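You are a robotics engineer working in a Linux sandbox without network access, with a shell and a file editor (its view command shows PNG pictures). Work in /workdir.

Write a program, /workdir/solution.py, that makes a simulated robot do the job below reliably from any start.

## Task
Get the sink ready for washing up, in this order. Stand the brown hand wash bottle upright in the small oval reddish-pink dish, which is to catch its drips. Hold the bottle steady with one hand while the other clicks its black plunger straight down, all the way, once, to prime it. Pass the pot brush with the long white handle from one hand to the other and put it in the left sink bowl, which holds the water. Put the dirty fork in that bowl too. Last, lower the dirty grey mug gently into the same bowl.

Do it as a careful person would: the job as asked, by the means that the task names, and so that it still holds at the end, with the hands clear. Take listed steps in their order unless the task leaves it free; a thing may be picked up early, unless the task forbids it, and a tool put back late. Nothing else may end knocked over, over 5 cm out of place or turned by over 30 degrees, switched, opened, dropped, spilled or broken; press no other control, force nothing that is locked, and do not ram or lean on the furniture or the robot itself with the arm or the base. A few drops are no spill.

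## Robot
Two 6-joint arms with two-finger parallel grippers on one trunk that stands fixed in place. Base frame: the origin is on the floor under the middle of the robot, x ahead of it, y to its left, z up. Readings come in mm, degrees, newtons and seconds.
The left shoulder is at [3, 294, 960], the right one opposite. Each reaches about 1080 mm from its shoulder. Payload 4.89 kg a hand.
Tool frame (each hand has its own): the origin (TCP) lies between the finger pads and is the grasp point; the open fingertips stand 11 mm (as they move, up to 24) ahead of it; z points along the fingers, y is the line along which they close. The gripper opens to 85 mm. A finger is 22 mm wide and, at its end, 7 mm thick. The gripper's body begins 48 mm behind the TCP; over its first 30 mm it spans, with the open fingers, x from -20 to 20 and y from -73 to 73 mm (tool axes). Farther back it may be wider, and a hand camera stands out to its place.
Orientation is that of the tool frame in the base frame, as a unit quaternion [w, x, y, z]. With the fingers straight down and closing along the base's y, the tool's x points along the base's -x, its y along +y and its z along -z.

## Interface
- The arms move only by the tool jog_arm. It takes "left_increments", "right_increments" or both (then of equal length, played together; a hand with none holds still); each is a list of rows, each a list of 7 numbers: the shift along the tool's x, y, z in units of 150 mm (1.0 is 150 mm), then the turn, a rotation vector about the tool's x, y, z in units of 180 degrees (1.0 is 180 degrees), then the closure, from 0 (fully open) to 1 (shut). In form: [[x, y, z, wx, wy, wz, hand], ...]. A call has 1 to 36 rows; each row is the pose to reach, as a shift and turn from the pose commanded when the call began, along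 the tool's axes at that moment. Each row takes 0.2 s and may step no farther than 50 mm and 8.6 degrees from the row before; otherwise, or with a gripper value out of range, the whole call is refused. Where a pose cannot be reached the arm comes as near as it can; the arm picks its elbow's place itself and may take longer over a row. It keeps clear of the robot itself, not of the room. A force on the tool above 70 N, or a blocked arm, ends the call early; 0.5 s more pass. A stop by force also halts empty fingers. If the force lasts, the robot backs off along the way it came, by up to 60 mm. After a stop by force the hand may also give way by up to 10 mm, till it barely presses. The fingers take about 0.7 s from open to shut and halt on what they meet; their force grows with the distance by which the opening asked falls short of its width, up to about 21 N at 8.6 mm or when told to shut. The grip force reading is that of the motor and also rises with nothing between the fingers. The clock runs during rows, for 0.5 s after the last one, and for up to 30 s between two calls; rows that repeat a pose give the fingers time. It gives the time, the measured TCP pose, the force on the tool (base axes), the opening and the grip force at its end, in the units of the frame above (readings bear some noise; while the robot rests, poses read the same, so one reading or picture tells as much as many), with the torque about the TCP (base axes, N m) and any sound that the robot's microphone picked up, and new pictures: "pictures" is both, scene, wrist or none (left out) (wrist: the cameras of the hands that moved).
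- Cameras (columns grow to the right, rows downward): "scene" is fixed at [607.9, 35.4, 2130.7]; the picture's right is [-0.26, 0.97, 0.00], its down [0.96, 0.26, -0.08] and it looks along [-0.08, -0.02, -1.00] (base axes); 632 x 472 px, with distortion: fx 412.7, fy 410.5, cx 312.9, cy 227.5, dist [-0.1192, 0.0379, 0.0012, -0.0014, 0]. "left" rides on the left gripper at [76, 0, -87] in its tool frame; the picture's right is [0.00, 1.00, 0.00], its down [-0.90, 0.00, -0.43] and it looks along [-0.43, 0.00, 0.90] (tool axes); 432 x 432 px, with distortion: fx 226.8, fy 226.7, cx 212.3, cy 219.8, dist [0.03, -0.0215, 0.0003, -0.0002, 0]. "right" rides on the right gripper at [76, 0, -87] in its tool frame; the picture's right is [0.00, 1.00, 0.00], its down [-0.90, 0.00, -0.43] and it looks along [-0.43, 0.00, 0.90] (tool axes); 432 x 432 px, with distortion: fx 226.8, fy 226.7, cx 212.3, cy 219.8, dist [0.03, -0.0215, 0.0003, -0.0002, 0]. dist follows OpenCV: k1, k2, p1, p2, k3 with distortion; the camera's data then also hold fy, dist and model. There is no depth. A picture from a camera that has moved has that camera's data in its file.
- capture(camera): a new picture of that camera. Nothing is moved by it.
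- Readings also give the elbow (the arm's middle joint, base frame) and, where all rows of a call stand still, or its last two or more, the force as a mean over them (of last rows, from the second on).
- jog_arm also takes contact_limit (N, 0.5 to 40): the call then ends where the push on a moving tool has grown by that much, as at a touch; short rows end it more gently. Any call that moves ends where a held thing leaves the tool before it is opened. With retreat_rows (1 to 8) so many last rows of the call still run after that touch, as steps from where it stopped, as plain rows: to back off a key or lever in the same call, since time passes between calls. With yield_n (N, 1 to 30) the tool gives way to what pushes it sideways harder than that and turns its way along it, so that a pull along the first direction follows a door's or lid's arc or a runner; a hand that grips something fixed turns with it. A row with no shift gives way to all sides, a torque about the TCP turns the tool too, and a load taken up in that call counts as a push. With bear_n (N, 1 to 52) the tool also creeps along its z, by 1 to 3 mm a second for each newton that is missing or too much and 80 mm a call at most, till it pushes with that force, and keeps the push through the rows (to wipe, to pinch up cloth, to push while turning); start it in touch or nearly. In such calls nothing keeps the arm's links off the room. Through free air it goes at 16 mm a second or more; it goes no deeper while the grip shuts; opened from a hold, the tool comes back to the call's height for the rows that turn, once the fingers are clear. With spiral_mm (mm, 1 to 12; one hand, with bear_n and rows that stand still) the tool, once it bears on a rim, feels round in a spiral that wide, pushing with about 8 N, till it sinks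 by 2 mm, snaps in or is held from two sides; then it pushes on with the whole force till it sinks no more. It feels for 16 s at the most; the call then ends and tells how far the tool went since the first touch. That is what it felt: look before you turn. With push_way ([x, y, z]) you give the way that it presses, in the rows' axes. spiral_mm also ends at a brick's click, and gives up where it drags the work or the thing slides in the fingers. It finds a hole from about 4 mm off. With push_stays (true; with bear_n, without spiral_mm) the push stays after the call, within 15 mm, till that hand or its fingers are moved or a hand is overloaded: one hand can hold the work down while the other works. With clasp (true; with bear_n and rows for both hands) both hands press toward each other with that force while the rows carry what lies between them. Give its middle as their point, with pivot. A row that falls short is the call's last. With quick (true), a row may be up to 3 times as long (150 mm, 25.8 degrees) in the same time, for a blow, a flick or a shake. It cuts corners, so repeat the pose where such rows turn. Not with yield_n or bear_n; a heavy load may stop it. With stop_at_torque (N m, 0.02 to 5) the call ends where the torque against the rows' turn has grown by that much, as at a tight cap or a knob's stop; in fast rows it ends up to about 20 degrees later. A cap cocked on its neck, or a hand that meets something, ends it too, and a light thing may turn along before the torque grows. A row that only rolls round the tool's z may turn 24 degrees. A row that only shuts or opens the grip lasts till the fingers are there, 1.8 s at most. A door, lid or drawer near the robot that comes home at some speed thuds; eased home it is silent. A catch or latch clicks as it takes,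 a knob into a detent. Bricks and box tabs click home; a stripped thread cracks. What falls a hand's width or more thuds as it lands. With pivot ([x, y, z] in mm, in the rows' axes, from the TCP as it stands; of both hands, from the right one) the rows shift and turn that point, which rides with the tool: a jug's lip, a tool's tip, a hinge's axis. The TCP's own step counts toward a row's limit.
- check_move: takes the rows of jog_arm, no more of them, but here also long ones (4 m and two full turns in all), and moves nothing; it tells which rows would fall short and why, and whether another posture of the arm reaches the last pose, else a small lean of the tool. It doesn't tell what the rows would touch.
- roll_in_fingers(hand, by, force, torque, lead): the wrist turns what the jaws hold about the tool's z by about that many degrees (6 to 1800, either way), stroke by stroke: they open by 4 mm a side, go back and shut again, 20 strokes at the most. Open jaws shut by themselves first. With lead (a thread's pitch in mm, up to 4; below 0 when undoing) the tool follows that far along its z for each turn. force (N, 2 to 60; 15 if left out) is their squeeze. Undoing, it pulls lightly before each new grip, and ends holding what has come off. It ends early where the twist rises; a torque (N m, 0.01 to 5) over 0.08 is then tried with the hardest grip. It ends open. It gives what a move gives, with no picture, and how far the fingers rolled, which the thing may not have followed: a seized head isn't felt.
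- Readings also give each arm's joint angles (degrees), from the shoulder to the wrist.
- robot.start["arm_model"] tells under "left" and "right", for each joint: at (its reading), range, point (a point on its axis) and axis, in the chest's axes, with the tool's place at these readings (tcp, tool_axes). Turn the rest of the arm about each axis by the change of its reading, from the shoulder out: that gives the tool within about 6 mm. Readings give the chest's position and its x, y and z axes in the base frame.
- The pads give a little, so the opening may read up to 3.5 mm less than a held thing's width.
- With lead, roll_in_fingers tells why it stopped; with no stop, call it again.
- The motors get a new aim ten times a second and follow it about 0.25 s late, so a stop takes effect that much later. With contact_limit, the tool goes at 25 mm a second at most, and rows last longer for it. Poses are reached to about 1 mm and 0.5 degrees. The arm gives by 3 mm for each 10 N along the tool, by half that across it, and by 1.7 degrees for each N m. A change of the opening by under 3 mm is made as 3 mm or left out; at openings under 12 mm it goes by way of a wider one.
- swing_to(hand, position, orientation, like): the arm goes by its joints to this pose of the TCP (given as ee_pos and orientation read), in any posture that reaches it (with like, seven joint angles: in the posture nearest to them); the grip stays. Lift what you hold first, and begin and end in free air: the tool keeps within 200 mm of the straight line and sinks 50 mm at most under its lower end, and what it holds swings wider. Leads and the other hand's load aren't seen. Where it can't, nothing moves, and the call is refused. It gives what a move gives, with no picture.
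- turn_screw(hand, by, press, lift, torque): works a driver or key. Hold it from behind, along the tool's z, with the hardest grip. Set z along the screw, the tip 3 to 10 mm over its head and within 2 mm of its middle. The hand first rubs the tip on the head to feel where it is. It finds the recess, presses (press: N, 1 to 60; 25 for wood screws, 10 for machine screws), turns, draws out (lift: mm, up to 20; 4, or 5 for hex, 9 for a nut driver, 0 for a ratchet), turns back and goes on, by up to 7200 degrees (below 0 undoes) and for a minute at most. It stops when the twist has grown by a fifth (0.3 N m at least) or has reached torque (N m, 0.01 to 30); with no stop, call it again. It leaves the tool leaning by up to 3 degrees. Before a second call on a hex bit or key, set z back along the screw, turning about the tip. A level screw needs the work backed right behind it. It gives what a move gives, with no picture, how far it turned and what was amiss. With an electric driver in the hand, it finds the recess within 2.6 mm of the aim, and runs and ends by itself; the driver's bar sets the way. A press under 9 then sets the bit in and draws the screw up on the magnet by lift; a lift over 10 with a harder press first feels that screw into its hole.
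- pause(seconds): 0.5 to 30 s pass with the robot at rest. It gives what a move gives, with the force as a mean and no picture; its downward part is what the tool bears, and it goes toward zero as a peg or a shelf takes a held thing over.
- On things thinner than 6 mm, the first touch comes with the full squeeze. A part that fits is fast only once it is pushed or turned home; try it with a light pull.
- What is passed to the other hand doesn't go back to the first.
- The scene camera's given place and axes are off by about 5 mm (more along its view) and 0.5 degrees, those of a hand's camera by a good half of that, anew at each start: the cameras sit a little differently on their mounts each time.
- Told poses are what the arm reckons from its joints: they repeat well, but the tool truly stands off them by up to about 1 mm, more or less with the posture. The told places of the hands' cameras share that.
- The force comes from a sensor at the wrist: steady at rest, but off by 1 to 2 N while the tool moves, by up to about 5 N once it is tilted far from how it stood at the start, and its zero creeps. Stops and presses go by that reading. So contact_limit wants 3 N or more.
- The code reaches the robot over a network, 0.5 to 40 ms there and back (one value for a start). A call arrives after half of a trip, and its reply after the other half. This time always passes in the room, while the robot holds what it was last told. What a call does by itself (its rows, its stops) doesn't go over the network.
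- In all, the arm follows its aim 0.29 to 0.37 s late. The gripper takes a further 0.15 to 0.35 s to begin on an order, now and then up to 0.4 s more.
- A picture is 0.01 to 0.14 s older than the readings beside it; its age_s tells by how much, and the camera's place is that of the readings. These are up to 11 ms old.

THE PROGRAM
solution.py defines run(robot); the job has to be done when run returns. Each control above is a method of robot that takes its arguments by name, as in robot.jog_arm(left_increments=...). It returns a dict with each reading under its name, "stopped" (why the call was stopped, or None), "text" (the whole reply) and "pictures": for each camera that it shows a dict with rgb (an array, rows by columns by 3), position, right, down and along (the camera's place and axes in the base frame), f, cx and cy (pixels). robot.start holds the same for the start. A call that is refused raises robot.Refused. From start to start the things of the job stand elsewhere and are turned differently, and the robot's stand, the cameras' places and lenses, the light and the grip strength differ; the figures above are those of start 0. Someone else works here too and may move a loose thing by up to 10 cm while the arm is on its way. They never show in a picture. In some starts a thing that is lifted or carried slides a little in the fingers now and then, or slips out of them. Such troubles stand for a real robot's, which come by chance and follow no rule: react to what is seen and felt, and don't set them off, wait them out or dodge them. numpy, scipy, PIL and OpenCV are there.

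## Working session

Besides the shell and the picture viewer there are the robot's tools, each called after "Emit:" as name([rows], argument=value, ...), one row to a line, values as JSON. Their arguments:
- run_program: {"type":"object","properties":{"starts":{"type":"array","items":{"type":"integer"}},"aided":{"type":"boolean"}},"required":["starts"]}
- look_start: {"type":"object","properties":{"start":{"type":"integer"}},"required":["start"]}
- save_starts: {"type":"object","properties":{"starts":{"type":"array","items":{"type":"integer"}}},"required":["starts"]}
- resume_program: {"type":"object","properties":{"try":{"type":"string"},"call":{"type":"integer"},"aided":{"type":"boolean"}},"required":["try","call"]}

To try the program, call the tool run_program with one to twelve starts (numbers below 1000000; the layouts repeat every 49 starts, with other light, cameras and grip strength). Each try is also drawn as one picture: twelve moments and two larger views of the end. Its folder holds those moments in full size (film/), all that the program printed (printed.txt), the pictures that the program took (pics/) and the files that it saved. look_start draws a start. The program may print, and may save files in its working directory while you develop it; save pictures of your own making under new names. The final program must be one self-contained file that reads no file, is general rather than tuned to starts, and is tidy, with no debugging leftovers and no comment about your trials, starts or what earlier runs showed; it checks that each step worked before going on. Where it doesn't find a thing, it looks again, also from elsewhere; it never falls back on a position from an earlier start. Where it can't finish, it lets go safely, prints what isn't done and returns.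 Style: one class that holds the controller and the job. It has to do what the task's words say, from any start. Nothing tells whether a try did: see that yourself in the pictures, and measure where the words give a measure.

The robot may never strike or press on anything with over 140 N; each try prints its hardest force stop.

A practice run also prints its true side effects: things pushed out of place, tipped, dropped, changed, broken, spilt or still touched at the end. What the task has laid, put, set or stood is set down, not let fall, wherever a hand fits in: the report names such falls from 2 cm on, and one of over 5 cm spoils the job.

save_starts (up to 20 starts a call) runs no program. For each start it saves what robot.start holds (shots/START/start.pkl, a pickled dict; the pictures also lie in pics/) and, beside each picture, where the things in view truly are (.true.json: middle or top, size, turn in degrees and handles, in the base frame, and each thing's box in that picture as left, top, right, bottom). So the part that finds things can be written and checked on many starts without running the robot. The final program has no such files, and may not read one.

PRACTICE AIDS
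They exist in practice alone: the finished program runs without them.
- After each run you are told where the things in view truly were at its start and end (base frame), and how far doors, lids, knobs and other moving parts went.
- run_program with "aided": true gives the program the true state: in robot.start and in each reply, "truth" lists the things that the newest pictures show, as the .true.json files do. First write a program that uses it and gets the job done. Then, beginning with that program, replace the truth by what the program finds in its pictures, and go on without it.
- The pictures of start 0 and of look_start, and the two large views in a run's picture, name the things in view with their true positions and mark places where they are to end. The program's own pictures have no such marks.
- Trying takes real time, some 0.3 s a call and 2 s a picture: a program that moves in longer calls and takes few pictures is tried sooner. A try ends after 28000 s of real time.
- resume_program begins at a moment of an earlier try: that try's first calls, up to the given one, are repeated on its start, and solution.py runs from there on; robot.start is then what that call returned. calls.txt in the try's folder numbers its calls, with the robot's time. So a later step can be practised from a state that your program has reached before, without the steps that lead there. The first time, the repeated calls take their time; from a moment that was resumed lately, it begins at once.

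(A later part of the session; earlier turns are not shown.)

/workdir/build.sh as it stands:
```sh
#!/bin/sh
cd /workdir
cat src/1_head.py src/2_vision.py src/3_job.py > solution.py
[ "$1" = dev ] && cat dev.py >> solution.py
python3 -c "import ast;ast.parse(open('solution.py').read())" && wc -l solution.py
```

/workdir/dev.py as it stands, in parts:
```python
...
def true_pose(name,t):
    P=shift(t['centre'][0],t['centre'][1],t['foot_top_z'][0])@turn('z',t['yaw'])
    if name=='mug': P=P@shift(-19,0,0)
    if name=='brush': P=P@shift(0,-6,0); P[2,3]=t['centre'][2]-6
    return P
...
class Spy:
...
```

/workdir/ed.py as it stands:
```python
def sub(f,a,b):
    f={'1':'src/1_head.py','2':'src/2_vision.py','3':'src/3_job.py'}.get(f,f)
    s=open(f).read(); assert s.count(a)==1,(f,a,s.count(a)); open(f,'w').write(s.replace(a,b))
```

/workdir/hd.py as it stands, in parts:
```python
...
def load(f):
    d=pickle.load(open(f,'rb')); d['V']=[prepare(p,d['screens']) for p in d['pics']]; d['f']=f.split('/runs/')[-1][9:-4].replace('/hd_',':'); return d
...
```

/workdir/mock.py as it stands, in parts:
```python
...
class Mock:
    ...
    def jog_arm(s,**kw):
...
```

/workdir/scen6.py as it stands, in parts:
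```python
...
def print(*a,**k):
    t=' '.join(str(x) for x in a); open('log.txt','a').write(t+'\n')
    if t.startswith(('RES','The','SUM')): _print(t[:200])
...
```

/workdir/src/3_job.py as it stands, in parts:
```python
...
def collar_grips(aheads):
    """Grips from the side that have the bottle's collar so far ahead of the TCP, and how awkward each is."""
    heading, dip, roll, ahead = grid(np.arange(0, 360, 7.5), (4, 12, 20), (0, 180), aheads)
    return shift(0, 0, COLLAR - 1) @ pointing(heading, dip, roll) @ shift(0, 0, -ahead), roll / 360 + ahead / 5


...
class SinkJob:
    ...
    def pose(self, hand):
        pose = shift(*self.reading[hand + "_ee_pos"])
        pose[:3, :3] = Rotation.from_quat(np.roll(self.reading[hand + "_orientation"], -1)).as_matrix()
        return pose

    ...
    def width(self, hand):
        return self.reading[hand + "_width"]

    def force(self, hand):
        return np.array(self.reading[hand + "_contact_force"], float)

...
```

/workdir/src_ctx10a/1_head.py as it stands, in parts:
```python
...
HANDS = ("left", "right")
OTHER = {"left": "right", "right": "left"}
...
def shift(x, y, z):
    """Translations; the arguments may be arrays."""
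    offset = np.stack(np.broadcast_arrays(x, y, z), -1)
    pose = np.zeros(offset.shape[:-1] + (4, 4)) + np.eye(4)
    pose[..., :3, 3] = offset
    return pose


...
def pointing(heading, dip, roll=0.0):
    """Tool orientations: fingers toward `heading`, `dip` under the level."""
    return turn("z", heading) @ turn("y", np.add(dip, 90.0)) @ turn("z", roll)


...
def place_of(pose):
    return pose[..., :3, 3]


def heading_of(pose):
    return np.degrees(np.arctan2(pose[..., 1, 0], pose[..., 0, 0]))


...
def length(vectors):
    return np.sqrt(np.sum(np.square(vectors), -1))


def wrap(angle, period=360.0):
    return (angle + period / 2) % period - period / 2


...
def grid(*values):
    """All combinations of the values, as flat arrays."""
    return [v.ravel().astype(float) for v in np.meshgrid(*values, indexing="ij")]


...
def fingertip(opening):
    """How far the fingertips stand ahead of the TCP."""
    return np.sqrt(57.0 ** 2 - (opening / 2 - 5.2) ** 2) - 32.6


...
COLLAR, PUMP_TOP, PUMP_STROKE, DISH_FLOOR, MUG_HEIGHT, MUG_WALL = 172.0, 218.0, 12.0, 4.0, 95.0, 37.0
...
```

View /workdir/v/m.png

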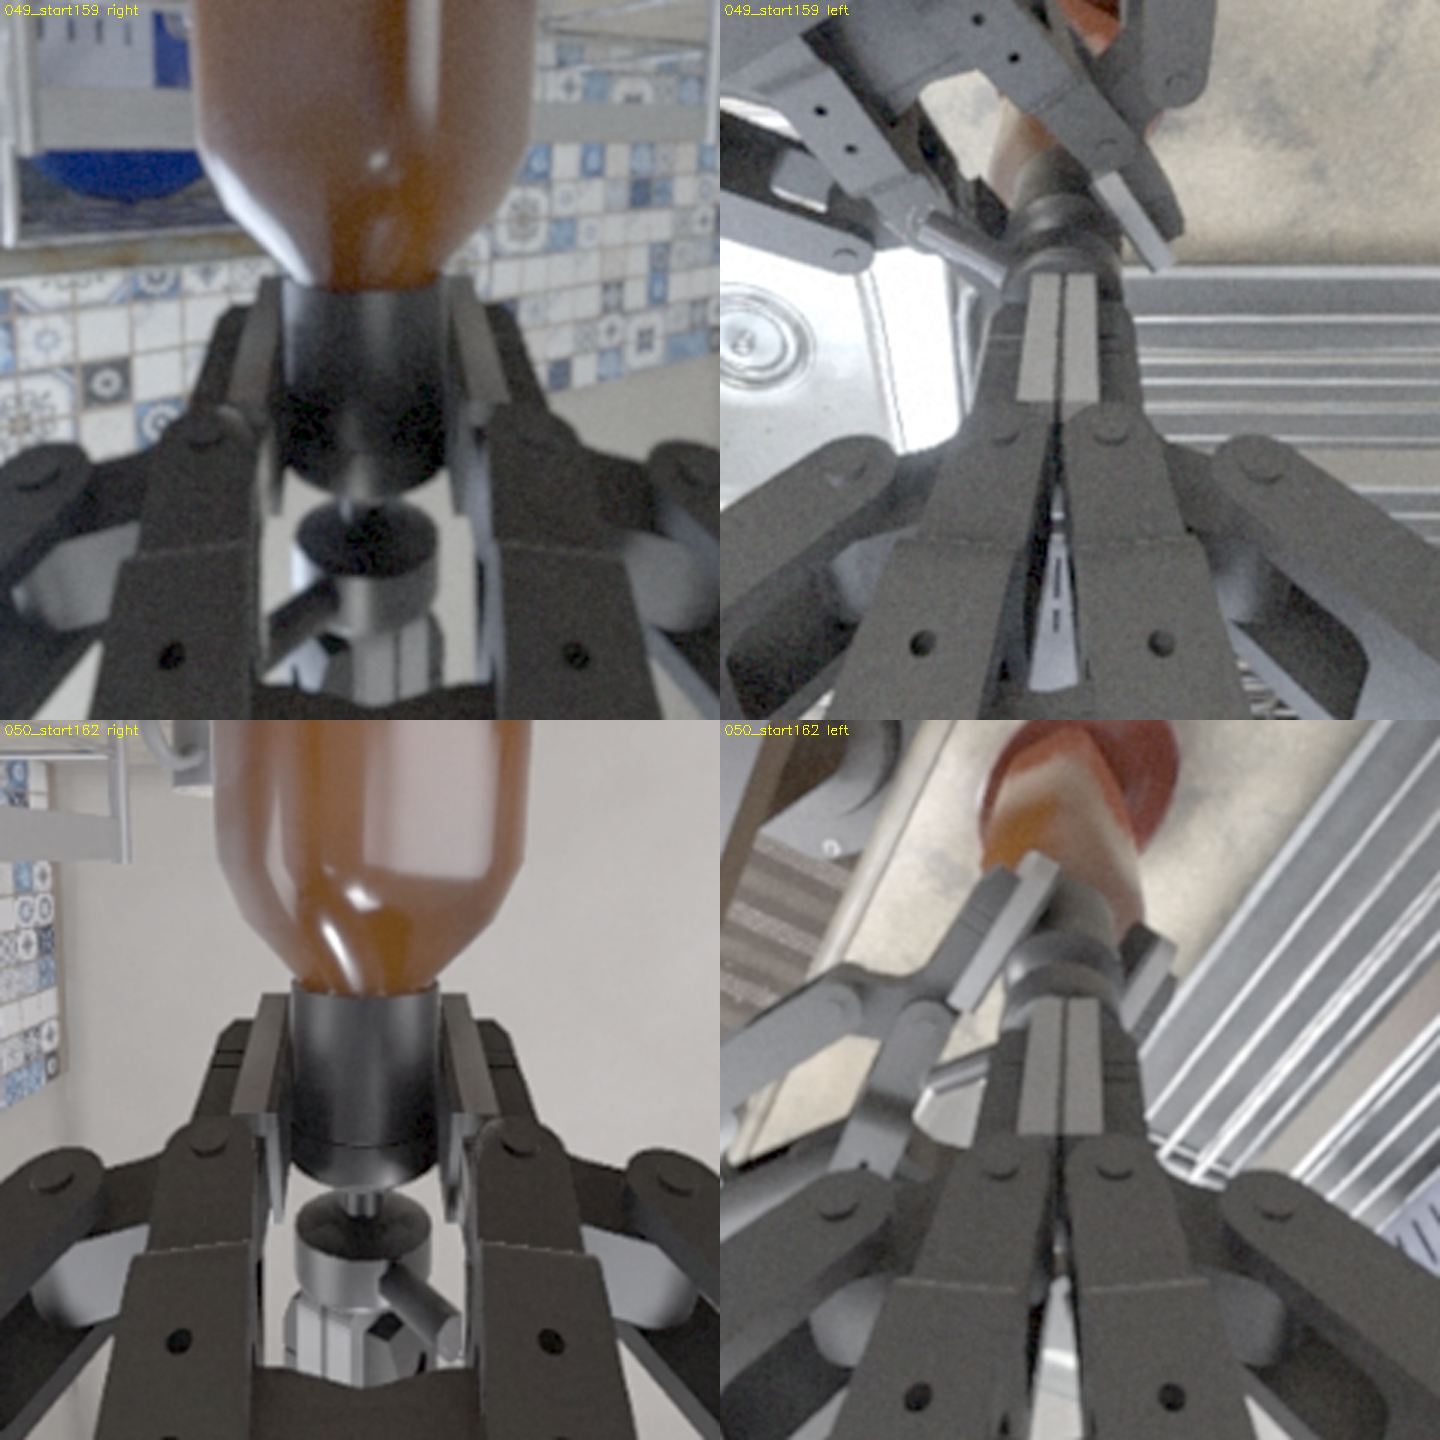

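```bash
cd /workdir && grep -n "def fingertip" -A6 src/1_head.py; grep -n "def pointing" -A6 src/1_head.py; grep -n "def gripper_spheres" -A22 src/1_head.py; grep -n "def locate_sink" -A28 src/2_vision.py; cat > probe5.py <<'EOF'
import json, numpy as np
from scipy.spatial.transform import Rotation
def run(robot):
    r = robot.start
    def show(r, tag):
        print(tag, {k: r[k] for k in r if k.endswith(('_ee_pos','_width','_contact_force','_moment'))}, r.get('stopped'))
        t = robot.capture(camera='left').get('truth')
        for th in (t if isinstance(t,list) else t.get('things', [])):
            if th['name']=='hand wash bottle': print('    bottle', th['centre'], th['tilt'], th['yaw'])
            if th['name']=='black hand wash pump': print('    pump', th['now'])
    show(r,'start')
    P = min(('left','right'), key=lambda h: r[h+'_width']); H = 'left' if P=='right' else 'right'
    R = Rotation.from_quat(np.roll(r[P+'_orientation'], -1)).as_matrix()
    r = robot.jog_arm(**{P+'_increments': [[0,0,0,0,0,0,1.0]]*20}, bear_n=26, push_way=(-R[2]).tolist(), push_stays=True)
    show(r,'bear')
    R = Rotation.from_quat(np.roll(r[H+'_orientation'], -1)).as_matrix()
    for k in range(2):
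        rows=[list(-R[2]*min(i,5)/150)+[0,0,0,1.0] for i in range(1,9)]
        r = robot.jog_arm(**{H+'_increments': rows})
        show(r,'ease 5')
EOF
cp probe5.py solution.py
```

```text
264:def fingertip(opening):
265-    """How far the fingertips stand ahead of the TCP."""
266-    return np.sqrt(57.0 ** 2 - (opening / 2 - 5.2) ** 2) - 32.6
267-
268-
269-def gripper_spheres(opening):
270-    """Spheres round the gripper and its camera, in the tool frame; those of the fingers come first."""
43:def pointing(heading, dip, roll=0.0):
44-    """Tool orientations: fingers toward `heading`, `dip` under the level."""
45-    return turn("z", heading) @ turn("y", np.add(dip, 90.0)) @ turn("z", roll)
46-
47-
48-def apply(pose, points):
49-    """Points (..., n, 3) carried by poses (..., 4, 4)."""
269:def gripper_spheres(opening):
270-    """Spheres round the gripper and its camera, in the tool frame; those of the fingers come first."""
271-    half, tip = opening / 2, fingertip(opening)
272-    knuckle = np.interp(opening, [0, 42, 85], [56, 61, 68]), np.interp(opening, [0, 42, 85], [-68, -77, -91])
273-    quarter = np.vstack([[(7, half + 4, tip - 4, 4.5), (5, half + 7, tip - 14, 7.5), (5, half + 7, tip - 27, 7.5),
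274-                          (8, half + 10, tip - 46, 11)],
275-                         beads((6, half + 24, tip - 54), (6, knuckle[0] - 2, knuckle[1]), 11, 4)])
276-    fingers = (quarter[:, None] * [(1, 1, 1, 1), (1, -1, 1, 1), (-1, 1, 1, 1), (-1, -1, 1, 1)]).reshape(-1, 4)
277-    body = [(0, 16, -70, 23), (0, -16, -70, 23), (0, 28, -90, 23), (0, -28, -90, 23), (0, 0, -122, 41),
278-            (82, 0, -101, 23), (55, 0, -114, 14), (-44, 0, -96, 18), (-44, 0, -116, 18)]
279-    return np.vstack([fingers, body])
280-
281-
282-# ------------------------------------------------ the kitchen (sink frame)
283-
284-COUNTER, DECK, WATER, BOWL_FLOOR, COUNTER_EDGE, WALL = 910.0, 913.0, 800.0, 750.0, -328.0, 315.0
285-BOWLS = {"left": (-12.0, 0.0, 190.0, 190.0), "right": (-12.0, -390.0, 190.0, 177.0)}  # middle, half size
286-DRAIN = np.array([[5.0, 22.0, 755.0, 46.0]])  # a sphere round the plug of the left bowl
287-FURNITURE = [
288-    (WALL, 900, -3000, 3000, 0, 2600), (-2000, 900, 1330, 3000, 0, 2600),  # walls
289-    (-500, -320, -1250, -560, 0, 880),                                 # dishwasher door
290-    (-152, 290, 250, 595, 900, 1046), (55, 290, 252, 605, 900, 1110),  # dish rack
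291-    (72, 304, 222, 578, 1120, 1138), (80, 296, 234, 566, 1100, 1120),  # baking pan
346:def locate_sink(views, random, last=None):
347-    """The sink frame and how well it matches, near its last pose or anywhere ahead of the robot."""
348-    def placed(states):
349-        return shift(states[:, 0], states[:, 1], 0) @ turn("z", states[:, 2])
350-
351-    def score(states, blur):
352-        return agreement(OUTLINES["sink"], placed(states), views, blur)
353-
354-    if last is None:
355-        states = np.transpose(grid(np.arange(450, 950, 14), np.arange(-900, 700, 14), np.arange(-12, 13, 4)))
356-        state, value = search(score, states, (14, 14, 4), 9.0, random)
357-    else:
358-        state, value = climb(score, flat(last)[None], (4, 4, 0.5), 3.0, random)
359-    return placed(state[None])[0], value
360-
361-
362-def in_frame(points, view):
363-    """Whether points lie in a picture or just outside it."""
364-    x, y, z = (apply(np.linalg.inv(view["camera"]), points) @ view["lens"].T).T
365-    height, width = view["hidden"].shape
366-    return (z > 20) & (np.abs(x / z / width - 0.5) < 0.6) & (np.abs(y / z / height - 0.5) < 0.6)
367-
368-
369-def mount_error(picture, tool, opening, random):
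370-    """How far a hand's camera sits off its told place, in the tool frame, judged by the open finger pads."""
371-    half, rubber, thick, tip, heel = 11.0, 1.0, 6.0, 10.0, -28.0
372-    face = [(-half, 0, heel + 8), (-half, 0, tip), (half, 0, tip)]
373-    flank = [(half, rubber, tip), (half, rubber, heel), (half, thick, heel), (half, thick, tip), (half, rubber, tip)]
374-    lines = np.array([*zip(face, face[1:]), *zip(flank, flank[1:])]) + (0, opening / 2, 0)
```

Emit:
resume_program(try="048_start159", call=68, aided=true)

```text
start 159: the program ran to its end; ended at 158 s after 7 calls; force stops 0; side effects: amber soap is still touched; amber pump is still touched; picture: runs/051_start159/film.png
truly, at the start (base frame, mm): hand wash bottle middle [847.0, -56.0, 1007.0], turned -108.0 degrees; trinket dish middle [319.0, 60.0, 919.0], turned -161.0 degrees; black hand wash pump middle [845.0, -55.0, 1122.0], slid to -0.0 (shut 0.0, open 12.0); pot brush middle [589.0, -722.0, 770.0], turned 12.0 degrees; left sink bowl top [588.0, -245.0, 751.0], turned -90.0 degrees; dirty fork middle [307.0, -307.0, 921.0], turned -70.0 degrees; dirty mug middle [352.0, 516.0, 957.0], turned 173.0 degrees; cutlery holder middle [664.0, 55.0, 995.0], turned -90.0 degrees
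truly, at the end (base frame, mm): hand wash bottle middle [319.0, 57.0, 1007.0], turned -28.0 degrees; trinket dish middle [319.0, 60.0, 919.0], turned -161.0 degrees; black hand wash pump middle [318.0, 55.0, 1112.0], slid to 10.2 (shut 0.0, open 12.0); pot brush middle [589.0, -722.0, 770.0], turned 12.0 degrees; left sink bowl top [588.0, -245.0, 751.0], turned -90.0 degrees; dirty fork middle [307.0, -307.0, 921.0], turned -70.0 degrees; dirty mug middle [352.0, 516.0, 957.0], turned 173.0 degrees; cutlery holder middle [664.0, 55.0, 995.0], turned -90.0 degrees; dish rack middle [655.0, 176.0, 1012.0], turned -90.0 degrees; dish rack drip tray middle [655.0, 176.0, 918.0], turned -90.0 degrees; utensil drawer middle [457.0, 276.0, 748.0], slid to 0.0 (shut 0.0, open 400.0)
truly, parts that move: black hand wash pump slides from 0 (shut) to 12 (open) mm: -0 at the start, -0 to 10.2 on the way, 10.2 at the end; pull-down spray head slides from 0 (shut) to 60 (open) mm: -0 at the start, -0 to -0 on the way, -0 at the end; tap spout turns from 0 (shut) to -75 (open) degrees: 0 at the start, 0 to 0 on the way, 0 at the end; utensil drawer slides from 0 (shut) to 400 (open) mm: 0 at the start, 0 to 0 on the way, 0 at the end; grey hand soap pump slides from 0 (shut) to 12 (open) mm: -0 at the start, -0 to -0 on the way, -0 at the end; tap lever turns from 0 (shut) to 40 (open) degrees: 0 at the start, 0 to 0 on the way, 0 at the end
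start {'left_ee_pos': [322.0, 58.3, 1159.2], 'left_contact_force': [-1.7, -0.4, -0.1], 'left_moment': [0.06, -0.26, 0.0], 'left_width': 0.0, 'right_ee_pos': [317.0, 56.1, 1087.1], 'right_contact_force': [1.4, 2.6, -1.4], 'right_moment': [0.04, -0.08, -0.13], 'right_width': 26.5} None
    bottle [320.0, 57.0, 1008.0] 0 -28.0
    pump -0.0
bear {'left_ee_pos': [322.7, 57.9, 1144.7], 'left_contact_force': [-1.4, 3.0, 25.4], 'left_moment': [0.02, 0.04, -0.01], 'left_width': 0.0, 'right_ee_pos': [317.5, 55.8, 1086.8], 'right_contact_force': [3.8, 0.9, -1.9], 'right_moment': [0.28, -0.39, -0.13], 'right_width': 26.5} None
    bottle [320.0, 57.0, 1007.0] 0 -28.0
    pump 9.5
ease 5 {'left_ee_pos': [322.6, 57.5, 1144.5], 'left_contact_force': [-1.5, 1.7, 24.8], 'left_moment': [0.02, 0.02, 0.0], 'left_width': 0.0, 'right_ee_pos': [317.5, 55.5, 1086.7], 'right_contact_force': [3.6, 2.1, 7.0], 'right_moment': [0.21, -0.39, -0.15], 'right_width': 26.5} None
    bottle [320.0, 57.0, 1007.0] 0 -28.0
    pump 9.7
ease 5 {'left_ee_pos': [322.1, 57.4, 1144.0], 'left_contact_force': [-3.1, 0.6, 26.2], 'left_moment': [0.0, 0.04, -0.02], 'left_width': 0.0, 'right_ee_pos': [317.0, 55.5, 1086.5], 'right_contact_force': [6.6, 3.5, 19.0], 'right_moment': [0.22, -0.47, -0.12], 'right_width': 26.5} None
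    bottle [319.0, 57.0, 1007.0] 0 -28.0
    pump 10.2
```

```bash
cd /workdir && cat dev.py | head -120; cat mock.py | head -90; ls scen*.py
```

```text
# ======================= DEV OVERLAY =======================
import pickle as _pk, time as _tm, json as _js, sys as _sys
np.set_printoptions(precision=1, suppress=True, linewidth=200)
_LOG=[]; _print=print
def print(*a,**k):
    t=' '.join(str(x) for x in a); _LOG.append(t)
    if MOCK: _print(t)
    else:
        open('log.txt','a').write(t+'\n')
        if t.startswith(('Stopped','Not done','calls','SUM')): _print(t[:260])
_NAMES={'bottle':'hand wash bottle','dish':'trinket dish','brush':'pot brush','fork':'dirty fork','mug':'dirty mug'}
def _things(rep):
    t=rep.get('truth')
    if t is None: return {}
    return {x['name']:x for x in (t['things'] if isinstance(t,dict) else t)}
def true_pose(name,t):
    P=shift(t['centre'][0],t['centre'][1],t['foot_top_z'][0])@turn('z',t['yaw'])
    if name=='mug': P=P@shift(-19,0,0)
    if name=='brush': P=P@shift(0,-6,0); P[2,3]=t['centre'][2]-6
    return P
def tilt_of(pose): return np.degrees(np.arccos(np.clip(pose[..., 2, 2], -1, 1)))
def _p(P): return f"{place_of(P)} yaw {heading_of(P):.0f} tilt {tilt_of(P):.0f}"
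class Spy:
    def __init__(s,r): s.r=r; s.start=r.start; s.Refused=r.Refused; s.n=0; s.truth=_things(r.start); s.job=None; s.t0=_tm.time()
    def __getattr__(s,k):
        f=getattr(s.r,k)
        def g(**kw):
            rep=f(**kw); s.n+=1
            s.fresh=_things(rep); s.truth.update(s.fresh)
            if k=='capture': s.pic=rep['pictures'][kw['camera']]
            if k=='jog_arm':
                for h in HANDS:
                    if h+'_increments' in kw:
                        rows=kw[h+'_increments']; o={a:b for a,b in kw.items() if 'incr' not in a}
                        fr=_sys._getframe(1); st=[]
                        while fr and len(st)<5 and fr.f_code.co_name!='run': st.append(fr.f_code.co_name); fr=fr.f_back
                        snd=[x for x in rep['text'].split('\n') if 'sound' in x.lower() or 'heard' in x.lower()]
                        print(f"#{s.n} t{rep['t']:.1f} {h[0].upper()} {'<'.join(st[1:])} n{len(rows)} {o or ''} p{np.array(rep[h+'_ee_pos'])} F{np.array(rep[h+'_contact_force'])} M{np.round(rep[h+'_moment'],2).tolist()} w{rep[h+'_width']} g{rep[h+'_grip_force']} {rep['stopped'] or ''} {snd or ''}")
            return rep
        return g
class DevJob(SinkJob):
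    def play(self,hand,poses,**o):
        ok=super().play(hand,poses,**o)
        d,a=apart(self.pose(hand),poses[-1])
        if ok and (d>3 or a>1.5): print(f'   off by {d:.1f} mm {a:.1f} deg q',self.joints(hand),'want',arm_joints(hand,poses[-1]))
        if not ok and 'contact_limit' not in o: 
            print('SUM !!! NOT OK',self.robot.n,hand,round(d),round(a),self.reading['stopped']); print(self.reading['text'])
            if not MOCK: _pk.dump((hand,poses,self.pose(hand)),open(f'notok_{self.robot.n}.pkl','wb'))
        return ok
    def route(self,hand,goal,margin):
        t=_tm.process_time(); w=super().route(hand,goal,margin); t=_tm.process_time()-t
        if w is None or t>4: print(f'   route {hand} margin {margin} {"FAILED" if w is None else "ok"} {t:.1f}s')
        return w
    def best_grip(self,name,hands,onward,*a):
        t=_tm.process_time(); h,hold=super().best_grip(name,hands,onward,*a)
        if h:
            T=self.things[name]@hold; g=self.gaps(h,arm_joints(h,T),GRIP_OPENING[name],None,(name,'dish'),self.rest_bulk(OTHER[h])); print(f'   {"book" if _sys._getframe(1).f_code.co_name=="book_mug_berth" else "grip"} {name} {h} gaps {g[:22].min():.0f} {g[22:30].min():.0f} {g[30:].min():.0f} ahead {place_of(np.linalg.inv(hold)@shift(0,0,171))[2]:.0f} z{T[:3,2]*100} x{T[:3,0]*100} q{arm_joints(h,T)} {_tm.process_time()-t:.1f}s')
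        return h,hold
    def best_berth(self,hand,load,berths,shunned=()):
        T,c=super().best_berth(hand,load,berths,shunned)
        if _sys._getframe(1).f_code.co_name=='put_down' and np.isfinite(c):
            B=np.linalg.inv(self.sink)@T@load[1]; q=arm_joints(hand,T); g=self.gaps(hand,q,GRIP_OPENING[load[0]],None,('dish',))
            rel=wrap(heading_of(T@load[1])-heading_of(self.things['dish']),180) if load[0]=='bottle' else heading_of(B)
            b=carried(T@load[1],BULK[load[0]]); o=np.vstack([carried(P,BULK[n]) for n,P in self.things.items()])*(1,1,0,1); sep=np.min(sphere_distance(b[:,:3]*(1,1,0),o)-b[:,3])
            print(('SUM again' if shunned else '')+f'   berth {load[0]} {hand} K{place_of(B).round()} yaw {rel:.0f} tilt {tilt_of(B):.0f} cost {c:.1f} sep {sep:.0f} armgap {g[:22].min():.0f} q{q.round()}')
        return T,c
    def label(self,tag,name,cam,pic,extra=None):
        if MOCK: return
        _pk.dump(dict(pic=pic,truth=self.robot.fresh,all=dict(self.robot.truth),sink=self.sink,cam=cam,name=name,things=dict(self.things),load=dict(self.load),mount=dict(self.mount),
                      tools={h:self.pose(h) for h in HANDS},width={h:self.width(h) for h in HANDS},extra=extra),open(f'lab_{self.robot.n:03d}_{tag}_{name}_{cam}.pkl','wb'))
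    def find_sink(self):
        super().find_sink(); b=self.robot.truth.get('left sink bowl')
        print('   sink',flat(self.sink),b and b['top'],'mount',self.mount)
    def spot(self,name,hand,around=None):
        before=self.things.get(name); keep=dict(self.things); t0=_tm.process_time(); r=super().spot(name,hand,around); now=self.things; self.things=keep
        self.label('spot' if around is None else 'find',name,hand,self.robot.pic,(_FOUND[0],_FOUND[1],around)); self.things=now
        t=self.robot.fresh.get(_NAMES[name]); P=_FOUND[0]; msg=f'#{self.robot.n} spot {name} {hand} {"ok" if r else "NO"} match {_FOUND[1]:.1f} {_tm.process_time()-t0:.1f}s'
        if P is not None: msg+=f' K{flat(np.linalg.inv(self.sink)@P)}'
        big=not r
        if r and before is not None:
            d,a=apart(before,self.things[name]); msg+=f' moved {d:.1f} {a:.0f}'; big=d>15 and bowl_inset(self.last_place(name),'left')<0
        if t and P is not None:
            E=np.linalg.inv(true_pose(name,t))@P; msg+=f' err {place_of(E)} {heading_of(E):.0f} tilt {t["tilt"]}'; big|=r and length(place_of(E)[:2])>12
        print(('SUM ' if big else '')+msg)
        return r
    def holds(self,hand):
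        name=self.load[hand] and self.load[hand][0]; r=super().holds(hand)
        if name and not r: print('SUM lost',name,'call',self.robot.n,'w',self.width(hand),'at',_p(np.linalg.inv(self.sink)@self.things[name]))
        return r
    true_in={}
    def spot_load(self,hand):
        if MOCK: return super().spot_load(hand)
        name,B=self.load[hand]; pics=[]; cap=self.robot
        def view(c):
            v=SinkJob.view(self,c); p=dict(self.robot.pic); p['position']=p['position']+self.pose(c)[:3,:3]@self.mount[c]; pics.append(p); return v
        self.view=view; P=super().spot_load(hand); del self.view
        t=self.robot.fresh.get(_NAMES[name]) or self.robot.truth.get(_NAMES[name]); tool=self.pose(hand)
        scr=np.vstack([self.bulk(h,opening=self.width(h)) for h in HANDS])
        _pk.dump(dict(pics=pics,screens=scr,tool=tool,true=self.true_in.get(name,B),believed=B,found=self.load[hand][1],t=t,pump=self.robot.truth.get('black hand wash pump'),hand=hand,name=name,width=self.width(hand),sink=self.sink,things=dict(self.things),tools={h:self.pose(h) for h in HANDS}),open(f'hd_{self.robot.n:03d}.pkl','wb'))
        m=np.array([[0,0,93.]] if name=='bottle' else [[-3,8,6.]])
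        side=np.degrees(np.arccos(abs(np.array(pics[HANDS.index(OTHER[hand])]['along'])@tool[:3,1])))
        print(f'#{self.robot.n} HELD {name} change {apart(B,self.load[hand][1])[0]:.0f} mm {apart(B,self.load[hand][1])[1]:.0f} deg tilt {tilt_of(P):.0f} off-side {side:.0f}',t and f"centre err {apply(P,m)[0]-t['centre']} true tilt {t['tilt']}")
        return P
    def bottle_sits(self,hand):
        r=super().bottle_sits(hand); P=self.pose(hand)@self.load[hand][1]
        print(('' if r else 'SUM')+f"   sits {r} {place_of(P-self.things['dish'])} tilt {tilt_of(P):.1f}"); return r
    def take_over(self,giver,*a):
        r=super().take_over(giver,*a); print(('' if r else 'SUM')+f'   take {r} w {self.width(OTHER[giver])}'); return r
    def lower(self,hand,goal,*a):
        r=super().lower(hand,goal,*a); print(('' if r else 'SUM')+f'   lowered {r} {place_of(self.pose(hand)-goal)}'); return r
    def prime_pump(self):
        r=super().prime_pump()
        if not r: print('SUM prime failed',self.robot.n)
        return r
_FOUND=[None,0]; _locate=locate
def locate(*a,**k):
    _FOUND[:]=_locate(*a,**k); return tuple(_FOUND)
MOCK=False
import os; os.environ['OMP_NUM_THREADS']=os.environ['OPENBLAS_NUM_THREADS']='1'
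import sys,pickle,time,io,contextlib,copy
exec(open('src/1_head.py').read()+open('src/2_vision.py').read()+open('src/3_job.py').read()+open('dev.py').read())
from tab import things
MOCK=True
class Refused(Exception): pass
class Mock:
    Refused=Refused
    def __init__(s,n):
        s.start=pickle.load(open(f'shots/{n}/start.pkl','rb')); s.tr=copy.deepcopy(things(n)); s.start['truth']=list(s.tr.values()); s.rep=dict(s.start); s.t=0
        s.T={h:SinkJob.pose(type('x',(),{'reading':s.start}),h) for h in HANDS}; s.mingap=(99,None)
    def jog_arm(s,**kw):
        rep=dict(s.rep); rep['stopped']=None; rep['text']=''; rep['truth']=None
        fr=sys._getframe(1); st=[]
        while fr: st.append(fr.f_code.co_name); fr=fr.f_back
        for h in HANDS:
            rows=kw.get(h+'_increments')
            if rows is None: continue
            rows=np.array(rows); assert 1<=len(rows)<=36 and np.isfinite(rows).all()
            P=shift(*(rows[:,:3]*150).T); P[:,:3,:3]=Rotation.from_rotvec(rows[:,3:6]*np.pi).as_matrix(); P=s.T[h]@P
            A=np.concatenate([[s.T[h]],P]); d,a=apart(A[:-1],A[1:])
            if d.max()>50 or a.max()>8.6: raise Refused(f'step {d.max()} {a.max()} {st}')
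            q=arm_joints(h,A); 
            if posture_slack(q,40).min()<-4 or np.abs(np.diff(q,axis=0)).max()>30: print('!!! JUMP',np.abs(np.diff(q,axis=0)).max(0),st[:7])
            T=P[-1]
            if 'contact_limit' in kw and 'lower' in st:
                nm,inn=s.job.load[h]; z={'bottle':914,'brush':700 if (T@inn)[2,3]<900 else 924}.get(nm,750); dz=z-(T@inn)[2,3]
                if dz>0: T=shift(0,0,dz)@T; rep['stopped']='touch'
            if 'bear_n' in kw: T=shift(0,0,-17)@T
            rep[h+'_contact_force']=[0,0,26*('bear_n' in kw)]
            s.T[h]=T; s.t+=0.5+(0.2*len(rows) if 'contact_limit' not in kw else max(0.2*len(rows),d.sum()/25))
            rep[h+'_ee_pos']=list(T[:3,3]); rep[h+'_orientation']=list(np.roll(Rotation.from_matrix(T[:3,:3]).as_quat(),1))
            rep[h+'_joint angles']=list(np.insert(arm_joints(h,T),2,0))
            w=85*(1-rows[-1,6])
            if w<1:
                w=rep[h+'_width'] if rep[h+'_width']<27 else 0
                if ('grasp' in st or 'take_over' in st) and 'set_fingers' in st:
                    f=sys._getframe(1)
                    while 'name' not in f.f_locals and f.f_code.co_name!='take_over': f=f.f_back
                    w={'bottle':25,'brush':14,'fork':7,'mug':3}[f.f_locals.get('name','brush')]
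            rep[h+'_width']=w
        rep['t']=s.t; s.rep=rep; return rep
class MockJob(DevJob):
    def check_cameras(self): pass
    def spot_load(self,hand): return self.pose(hand)@self.load[hand][1]
    def find_sink(self):
        b=self.robot.truth['left sink bowl']['top']; self.sink=shift(b[0],b[1],0.)
    def spot(self,name,hand,around=None):
        self.robot.n+=1
        if name not in self.things: self.things[name]=true_pose(name,self.robot.truth[_NAMES[name]])
        return True
def one(n,verbose=False):
    m=Mock(n); j=MockJob(Spy(m)); m.job=j; t=time.process_time()
    if verbose: j.run(); return
    buf=io.StringIO()
    with contextlib.redirect_stdout(buf):
        try: j.run()
        except Exception as e:
            import traceback; print('Stopped: EXC',traceback.format_exc()[-600:])
    L=buf.getvalue().split('\n')
    _print(n,f'sim {m.t:.0f}s calls {j.robot.n} cpu {time.process_time()-t:.0f}',' '.join(l.split()[1][0]+l.split()[2][0].upper() for l in L if l.startswith('   grip')),'sep',[l.split('sep ')[1].split()[0] for l in L if 'berth' in l and 'sep' in l][1:],[l.strip() for l in L if 'Stopped' in l or 'Not done' in l or 'FAILED' in l or '!!!' in l or 'SUM' in l],flush=True)
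    open(f'v/mock{n}.txt','w').write(buf.getvalue())
if __name__=='__main__':
    if len(sys.argv)==2: one(int(sys.argv[1]),True)
    else:
        import multiprocessing as mp
        with mp.Pool(2) as p: list(p.imap_unordered(one,range(int(sys.argv[1]),int(sys.argv[2])) if sys.argv[1]!='l' else map(int,sys.argv[2:])))
scen.py
scen2.py
scen3.py
scen4.py
scen5.py
scen6.py
```

```bash
cd /workdir && cat > e13.py <<'EOF'
from ed import sub
sub('3','        return collar_grips((0, 4, 8))','        return collar_grips(COLLAR - 1, (0, 4, 8))')
sub('3','''def collar_grips(aheads):
    """Grips from the side that have the bottle's collar so far ahead of the TCP, and how awkward each is."""
    heading, dip, roll, ahead = grid(np.arange(0, 360, 7.5), (4, 12, 20), (0, 180), aheads)
    return shift(0, 0, COLLAR - 1) @ pointing(heading, dip, roll) @ shift(0, 0, -ahead), roll / 360 + ahead / 5
''','''def collar_grips(height, aheads):
    """Grips from the side that have the bottle's collar so far ahead of the TCP, and how awkward each is."""
    heading, dip, roll, ahead = grid(np.arange(0, 360, 7.5), (4, 12, 20), (0, 180), aheads)
    return shift(0, 0, height) @ pointing(heading, dip, roll) @ shift(0, 0, -ahead), roll / 360 + ahead / 5


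def steadying_grips():
    """Grips that leave the nozzle room to go down: low, shallow, and best not with the hand rising under it."""
    holds, awkward = collar_grips(COLLAR - 6, 10)
    _, facing_nozzle, upward = holds[:, :3, 2].T
    return holds, awkward - 16 * upward * (facing_nozzle > 0.4)
''')
sub('3','''                                      collar_grips(8))  # a shallow grip leaves the nozzle room to go down''','''                                      steadying_grips())''')
sub('3','''        tools = shift(*place_of(bottle @ shift(0, 0, PUMP_TOP))) @ pointing(heading, dip) @ shift(0, 0, -fingertip(0))
''','''        top = place_of(bottle @ shift(0, 0, PUMP_TOP + 11 * np.cos(np.radians(dip))))  # leaning, they touch with an edge
        tools = shift(*top.T) @ pointing(heading, dip) @ shift(0, 0, -fingertip(0))
''')
EOF
python3 e13.py && awk 'length>120{print FILENAME": "FNR}' src/*.py; cat > scen7.py <<'EOF'

# ======================= SCENARIO: stop after the pump =======================
class PumpJob(DevJob):
    def play(self,hand,poses,**o):
        if 'bear_n' not in o: return super().play(hand,poses,**o)
        H=OTHER[hand]; m0=np.array(self.reading[H+'_moment']); f0=self.force(H); touch=_sys._getframe(1).f_locals['touch']; idle=self.force(hand)
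        ok=super().play(hand,poses,**o); rd=self.reading
        tr={}
        for c in HANDS: self.robot.capture(camera=c); tr.update(self.robot.fresh)
        b=tr['hand wash bottle']; p=tr['black hand wash pump']; T=self.pose(H); z=T[:3,2]
        B=true_pose('bottle',b); ahead=(np.array(b['centre'])-place_of(T))[:2]@z[:2]/length(z[:2])
        zc=place_of(T)[2]+ahead*z[2]/length(z[:2])-914
        phi=np.degrees(np.arccos(np.clip(B[:2,1]@z[:2]/length(z[:2]),-1,1))); E=self.pose(H)@self.load[H][1]
        print(f"SUM PRESS now {p['now']} depth {place_of(touch-self.pose(hand))[2]:.1f} push {(self.force(hand)-idle)[2]:.0f} pdip {np.degrees(np.arcsin(-touch[2,2])):.0f} off {length((self.pose(hand)@shift(0,0,22))[:2,3]-p['handles'][0][:2]):.1f} | holder {H} dip {np.degrees(np.arcsin(-z[2])):.0f} phi {phi:.0f} yawerr {wrap(heading_of(E)-b['yaw'],360):.0f} ahead {ahead:.1f} zc {zc:.1f} w {self.width(H)} dM {length(np.array(rd[H+'_moment'])-m0):.2f} F0 {f0} tilt {b['tilt']}")
        return ok
    def move_brush(self): raise SystemExit
def run(robot):
    j=PumpJob(Spy(robot))
    try: j.run()
    except SystemExit: pass
EOF
tail -12 dev.py; grep -n "def wrap" -A3 src/1_head.py; sed -i 's/shift(0,0,-17)@T/shift(0,0,-18)@T/' mock.py; timeout 570 python3 mock.py l 1 10 16 46 12 15 4 0
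```

```text
src/3_job.py: 589
        r=super().lower(hand,goal,*a); print(('' if r else 'SUM')+f'   lowered {r} {place_of(self.pose(hand)-goal)}'); return r
    def prime_pump(self):
        r=super().prime_pump()
        if not r: print('SUM prime failed',self.robot.n)
        return r
_FOUND=[None,0]; _locate=locate
def locate(*a,**k):
    _FOUND[:]=_locate(*a,**k); return tuple(_FOUND)
MOCK=False
def run(robot):
    job=DevJob(Spy(robot)); job.run()
    print('calls',job.robot.n,'t',job.reading['t'],'real',round(_tm.time()-job.robot.t0),'cpu',round(_tm.process_time()))
70:def wrap(angle, period=360.0):
71-    return (angle + period / 2) % period - period / 2
72-
73-
10 sim 339s calls 152 cpu 58 bR bL bR bL fR mR sep ['60', '177', '22', '72'] ['route right margin 30 FAILED 5.3s']
16 sim 282s calls 132 cpu 62 bR bL bR fR mL sep ['311', '22', '25'] ['route right margin 30 FAILED 6.1s']
1 sim 298s calls 132 cpu 127 bL bR bR fL mL sep ['-43', '-43', '-43', '186', '22', '59'] ['route left margin 30 FAILED 6.3s', 'route left margin 20 FAILED 6.4s', 'route left margin 12 FAILED 7.1s', 'route left margin 12 FAILED 6.7s', 'SUM again   berth bottle left K[-260.  291.  914.] yaw 38 tilt 0 cost 7.5 sep -43 armgap 68 q[-44.  20.  84.  36.  66.  10.]', 'route left margin 30 FAILED 6.5s', 'route left margin 20 FAILED 6.2s', 'route left margin 12 FAILED 5.6s', 'route left margin 12 FAILED 5.6s', 'SUM again   berth bottle left K[-260.  291.  914.] yaw -22 tilt 0 cost 12.4 sep -43 armgap 47 q[-22.  32.  67.  29. 101.  -4.]', 'route left margin 30 FAILED 5.8s', 'route left margin 20 FAILED 5.9s', 'route left margin 12 FAILED 6.6s', 'route left margin 12 FAILED 6.7s', 'SUM again   berth bottle left K[-260.  291.  914.] yaw 22 tilt 0 cost 16.9 sep -43 armgap 44 q[  -3.   -4.  143.  199.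  138. -156.]', 'route left margin 30 FAILED 2.4s']
46 sim 300s calls 133 cpu 50 bR bR bR fR mL sep ['272', '47', '15'] []
12 sim 279s calls 132 cpu 51 bR bR bR fR mL sep ['201', '27', '43'] []
15 sim 288s calls 133 cpu 32 bR bR bR fR mL sep ['237', '22', '25'] []
4 sim 301s calls 134 cpu 31 bR bR bR fR mL sep ['289', '34', '37'] []
0 sim 284s calls 133 cpu 63 bR bL bR fR mL sep ['193', '20', '29'] []
```

```bash
cd /workdir && python3 - <<'EOF'
from ed import sub
sub('3','''        top = place_of(bottle @ shift(0, 0, PUMP_TOP + 11 * np.cos(np.radians(dip))))  # leaning, they touch with an edge
''','''        top = place_of(bottle @ shift(0, 0, PUMP_TOP + 11 * np.cos(np.radians(dip))))  # aslant, an edge touches first
''')
EOF
awk 'length>120{print FILENAME": "FNR}' src/*.py; ./build.sh dev && cat scen7.py >> solution.py
```

```text
1627 solution.py
```

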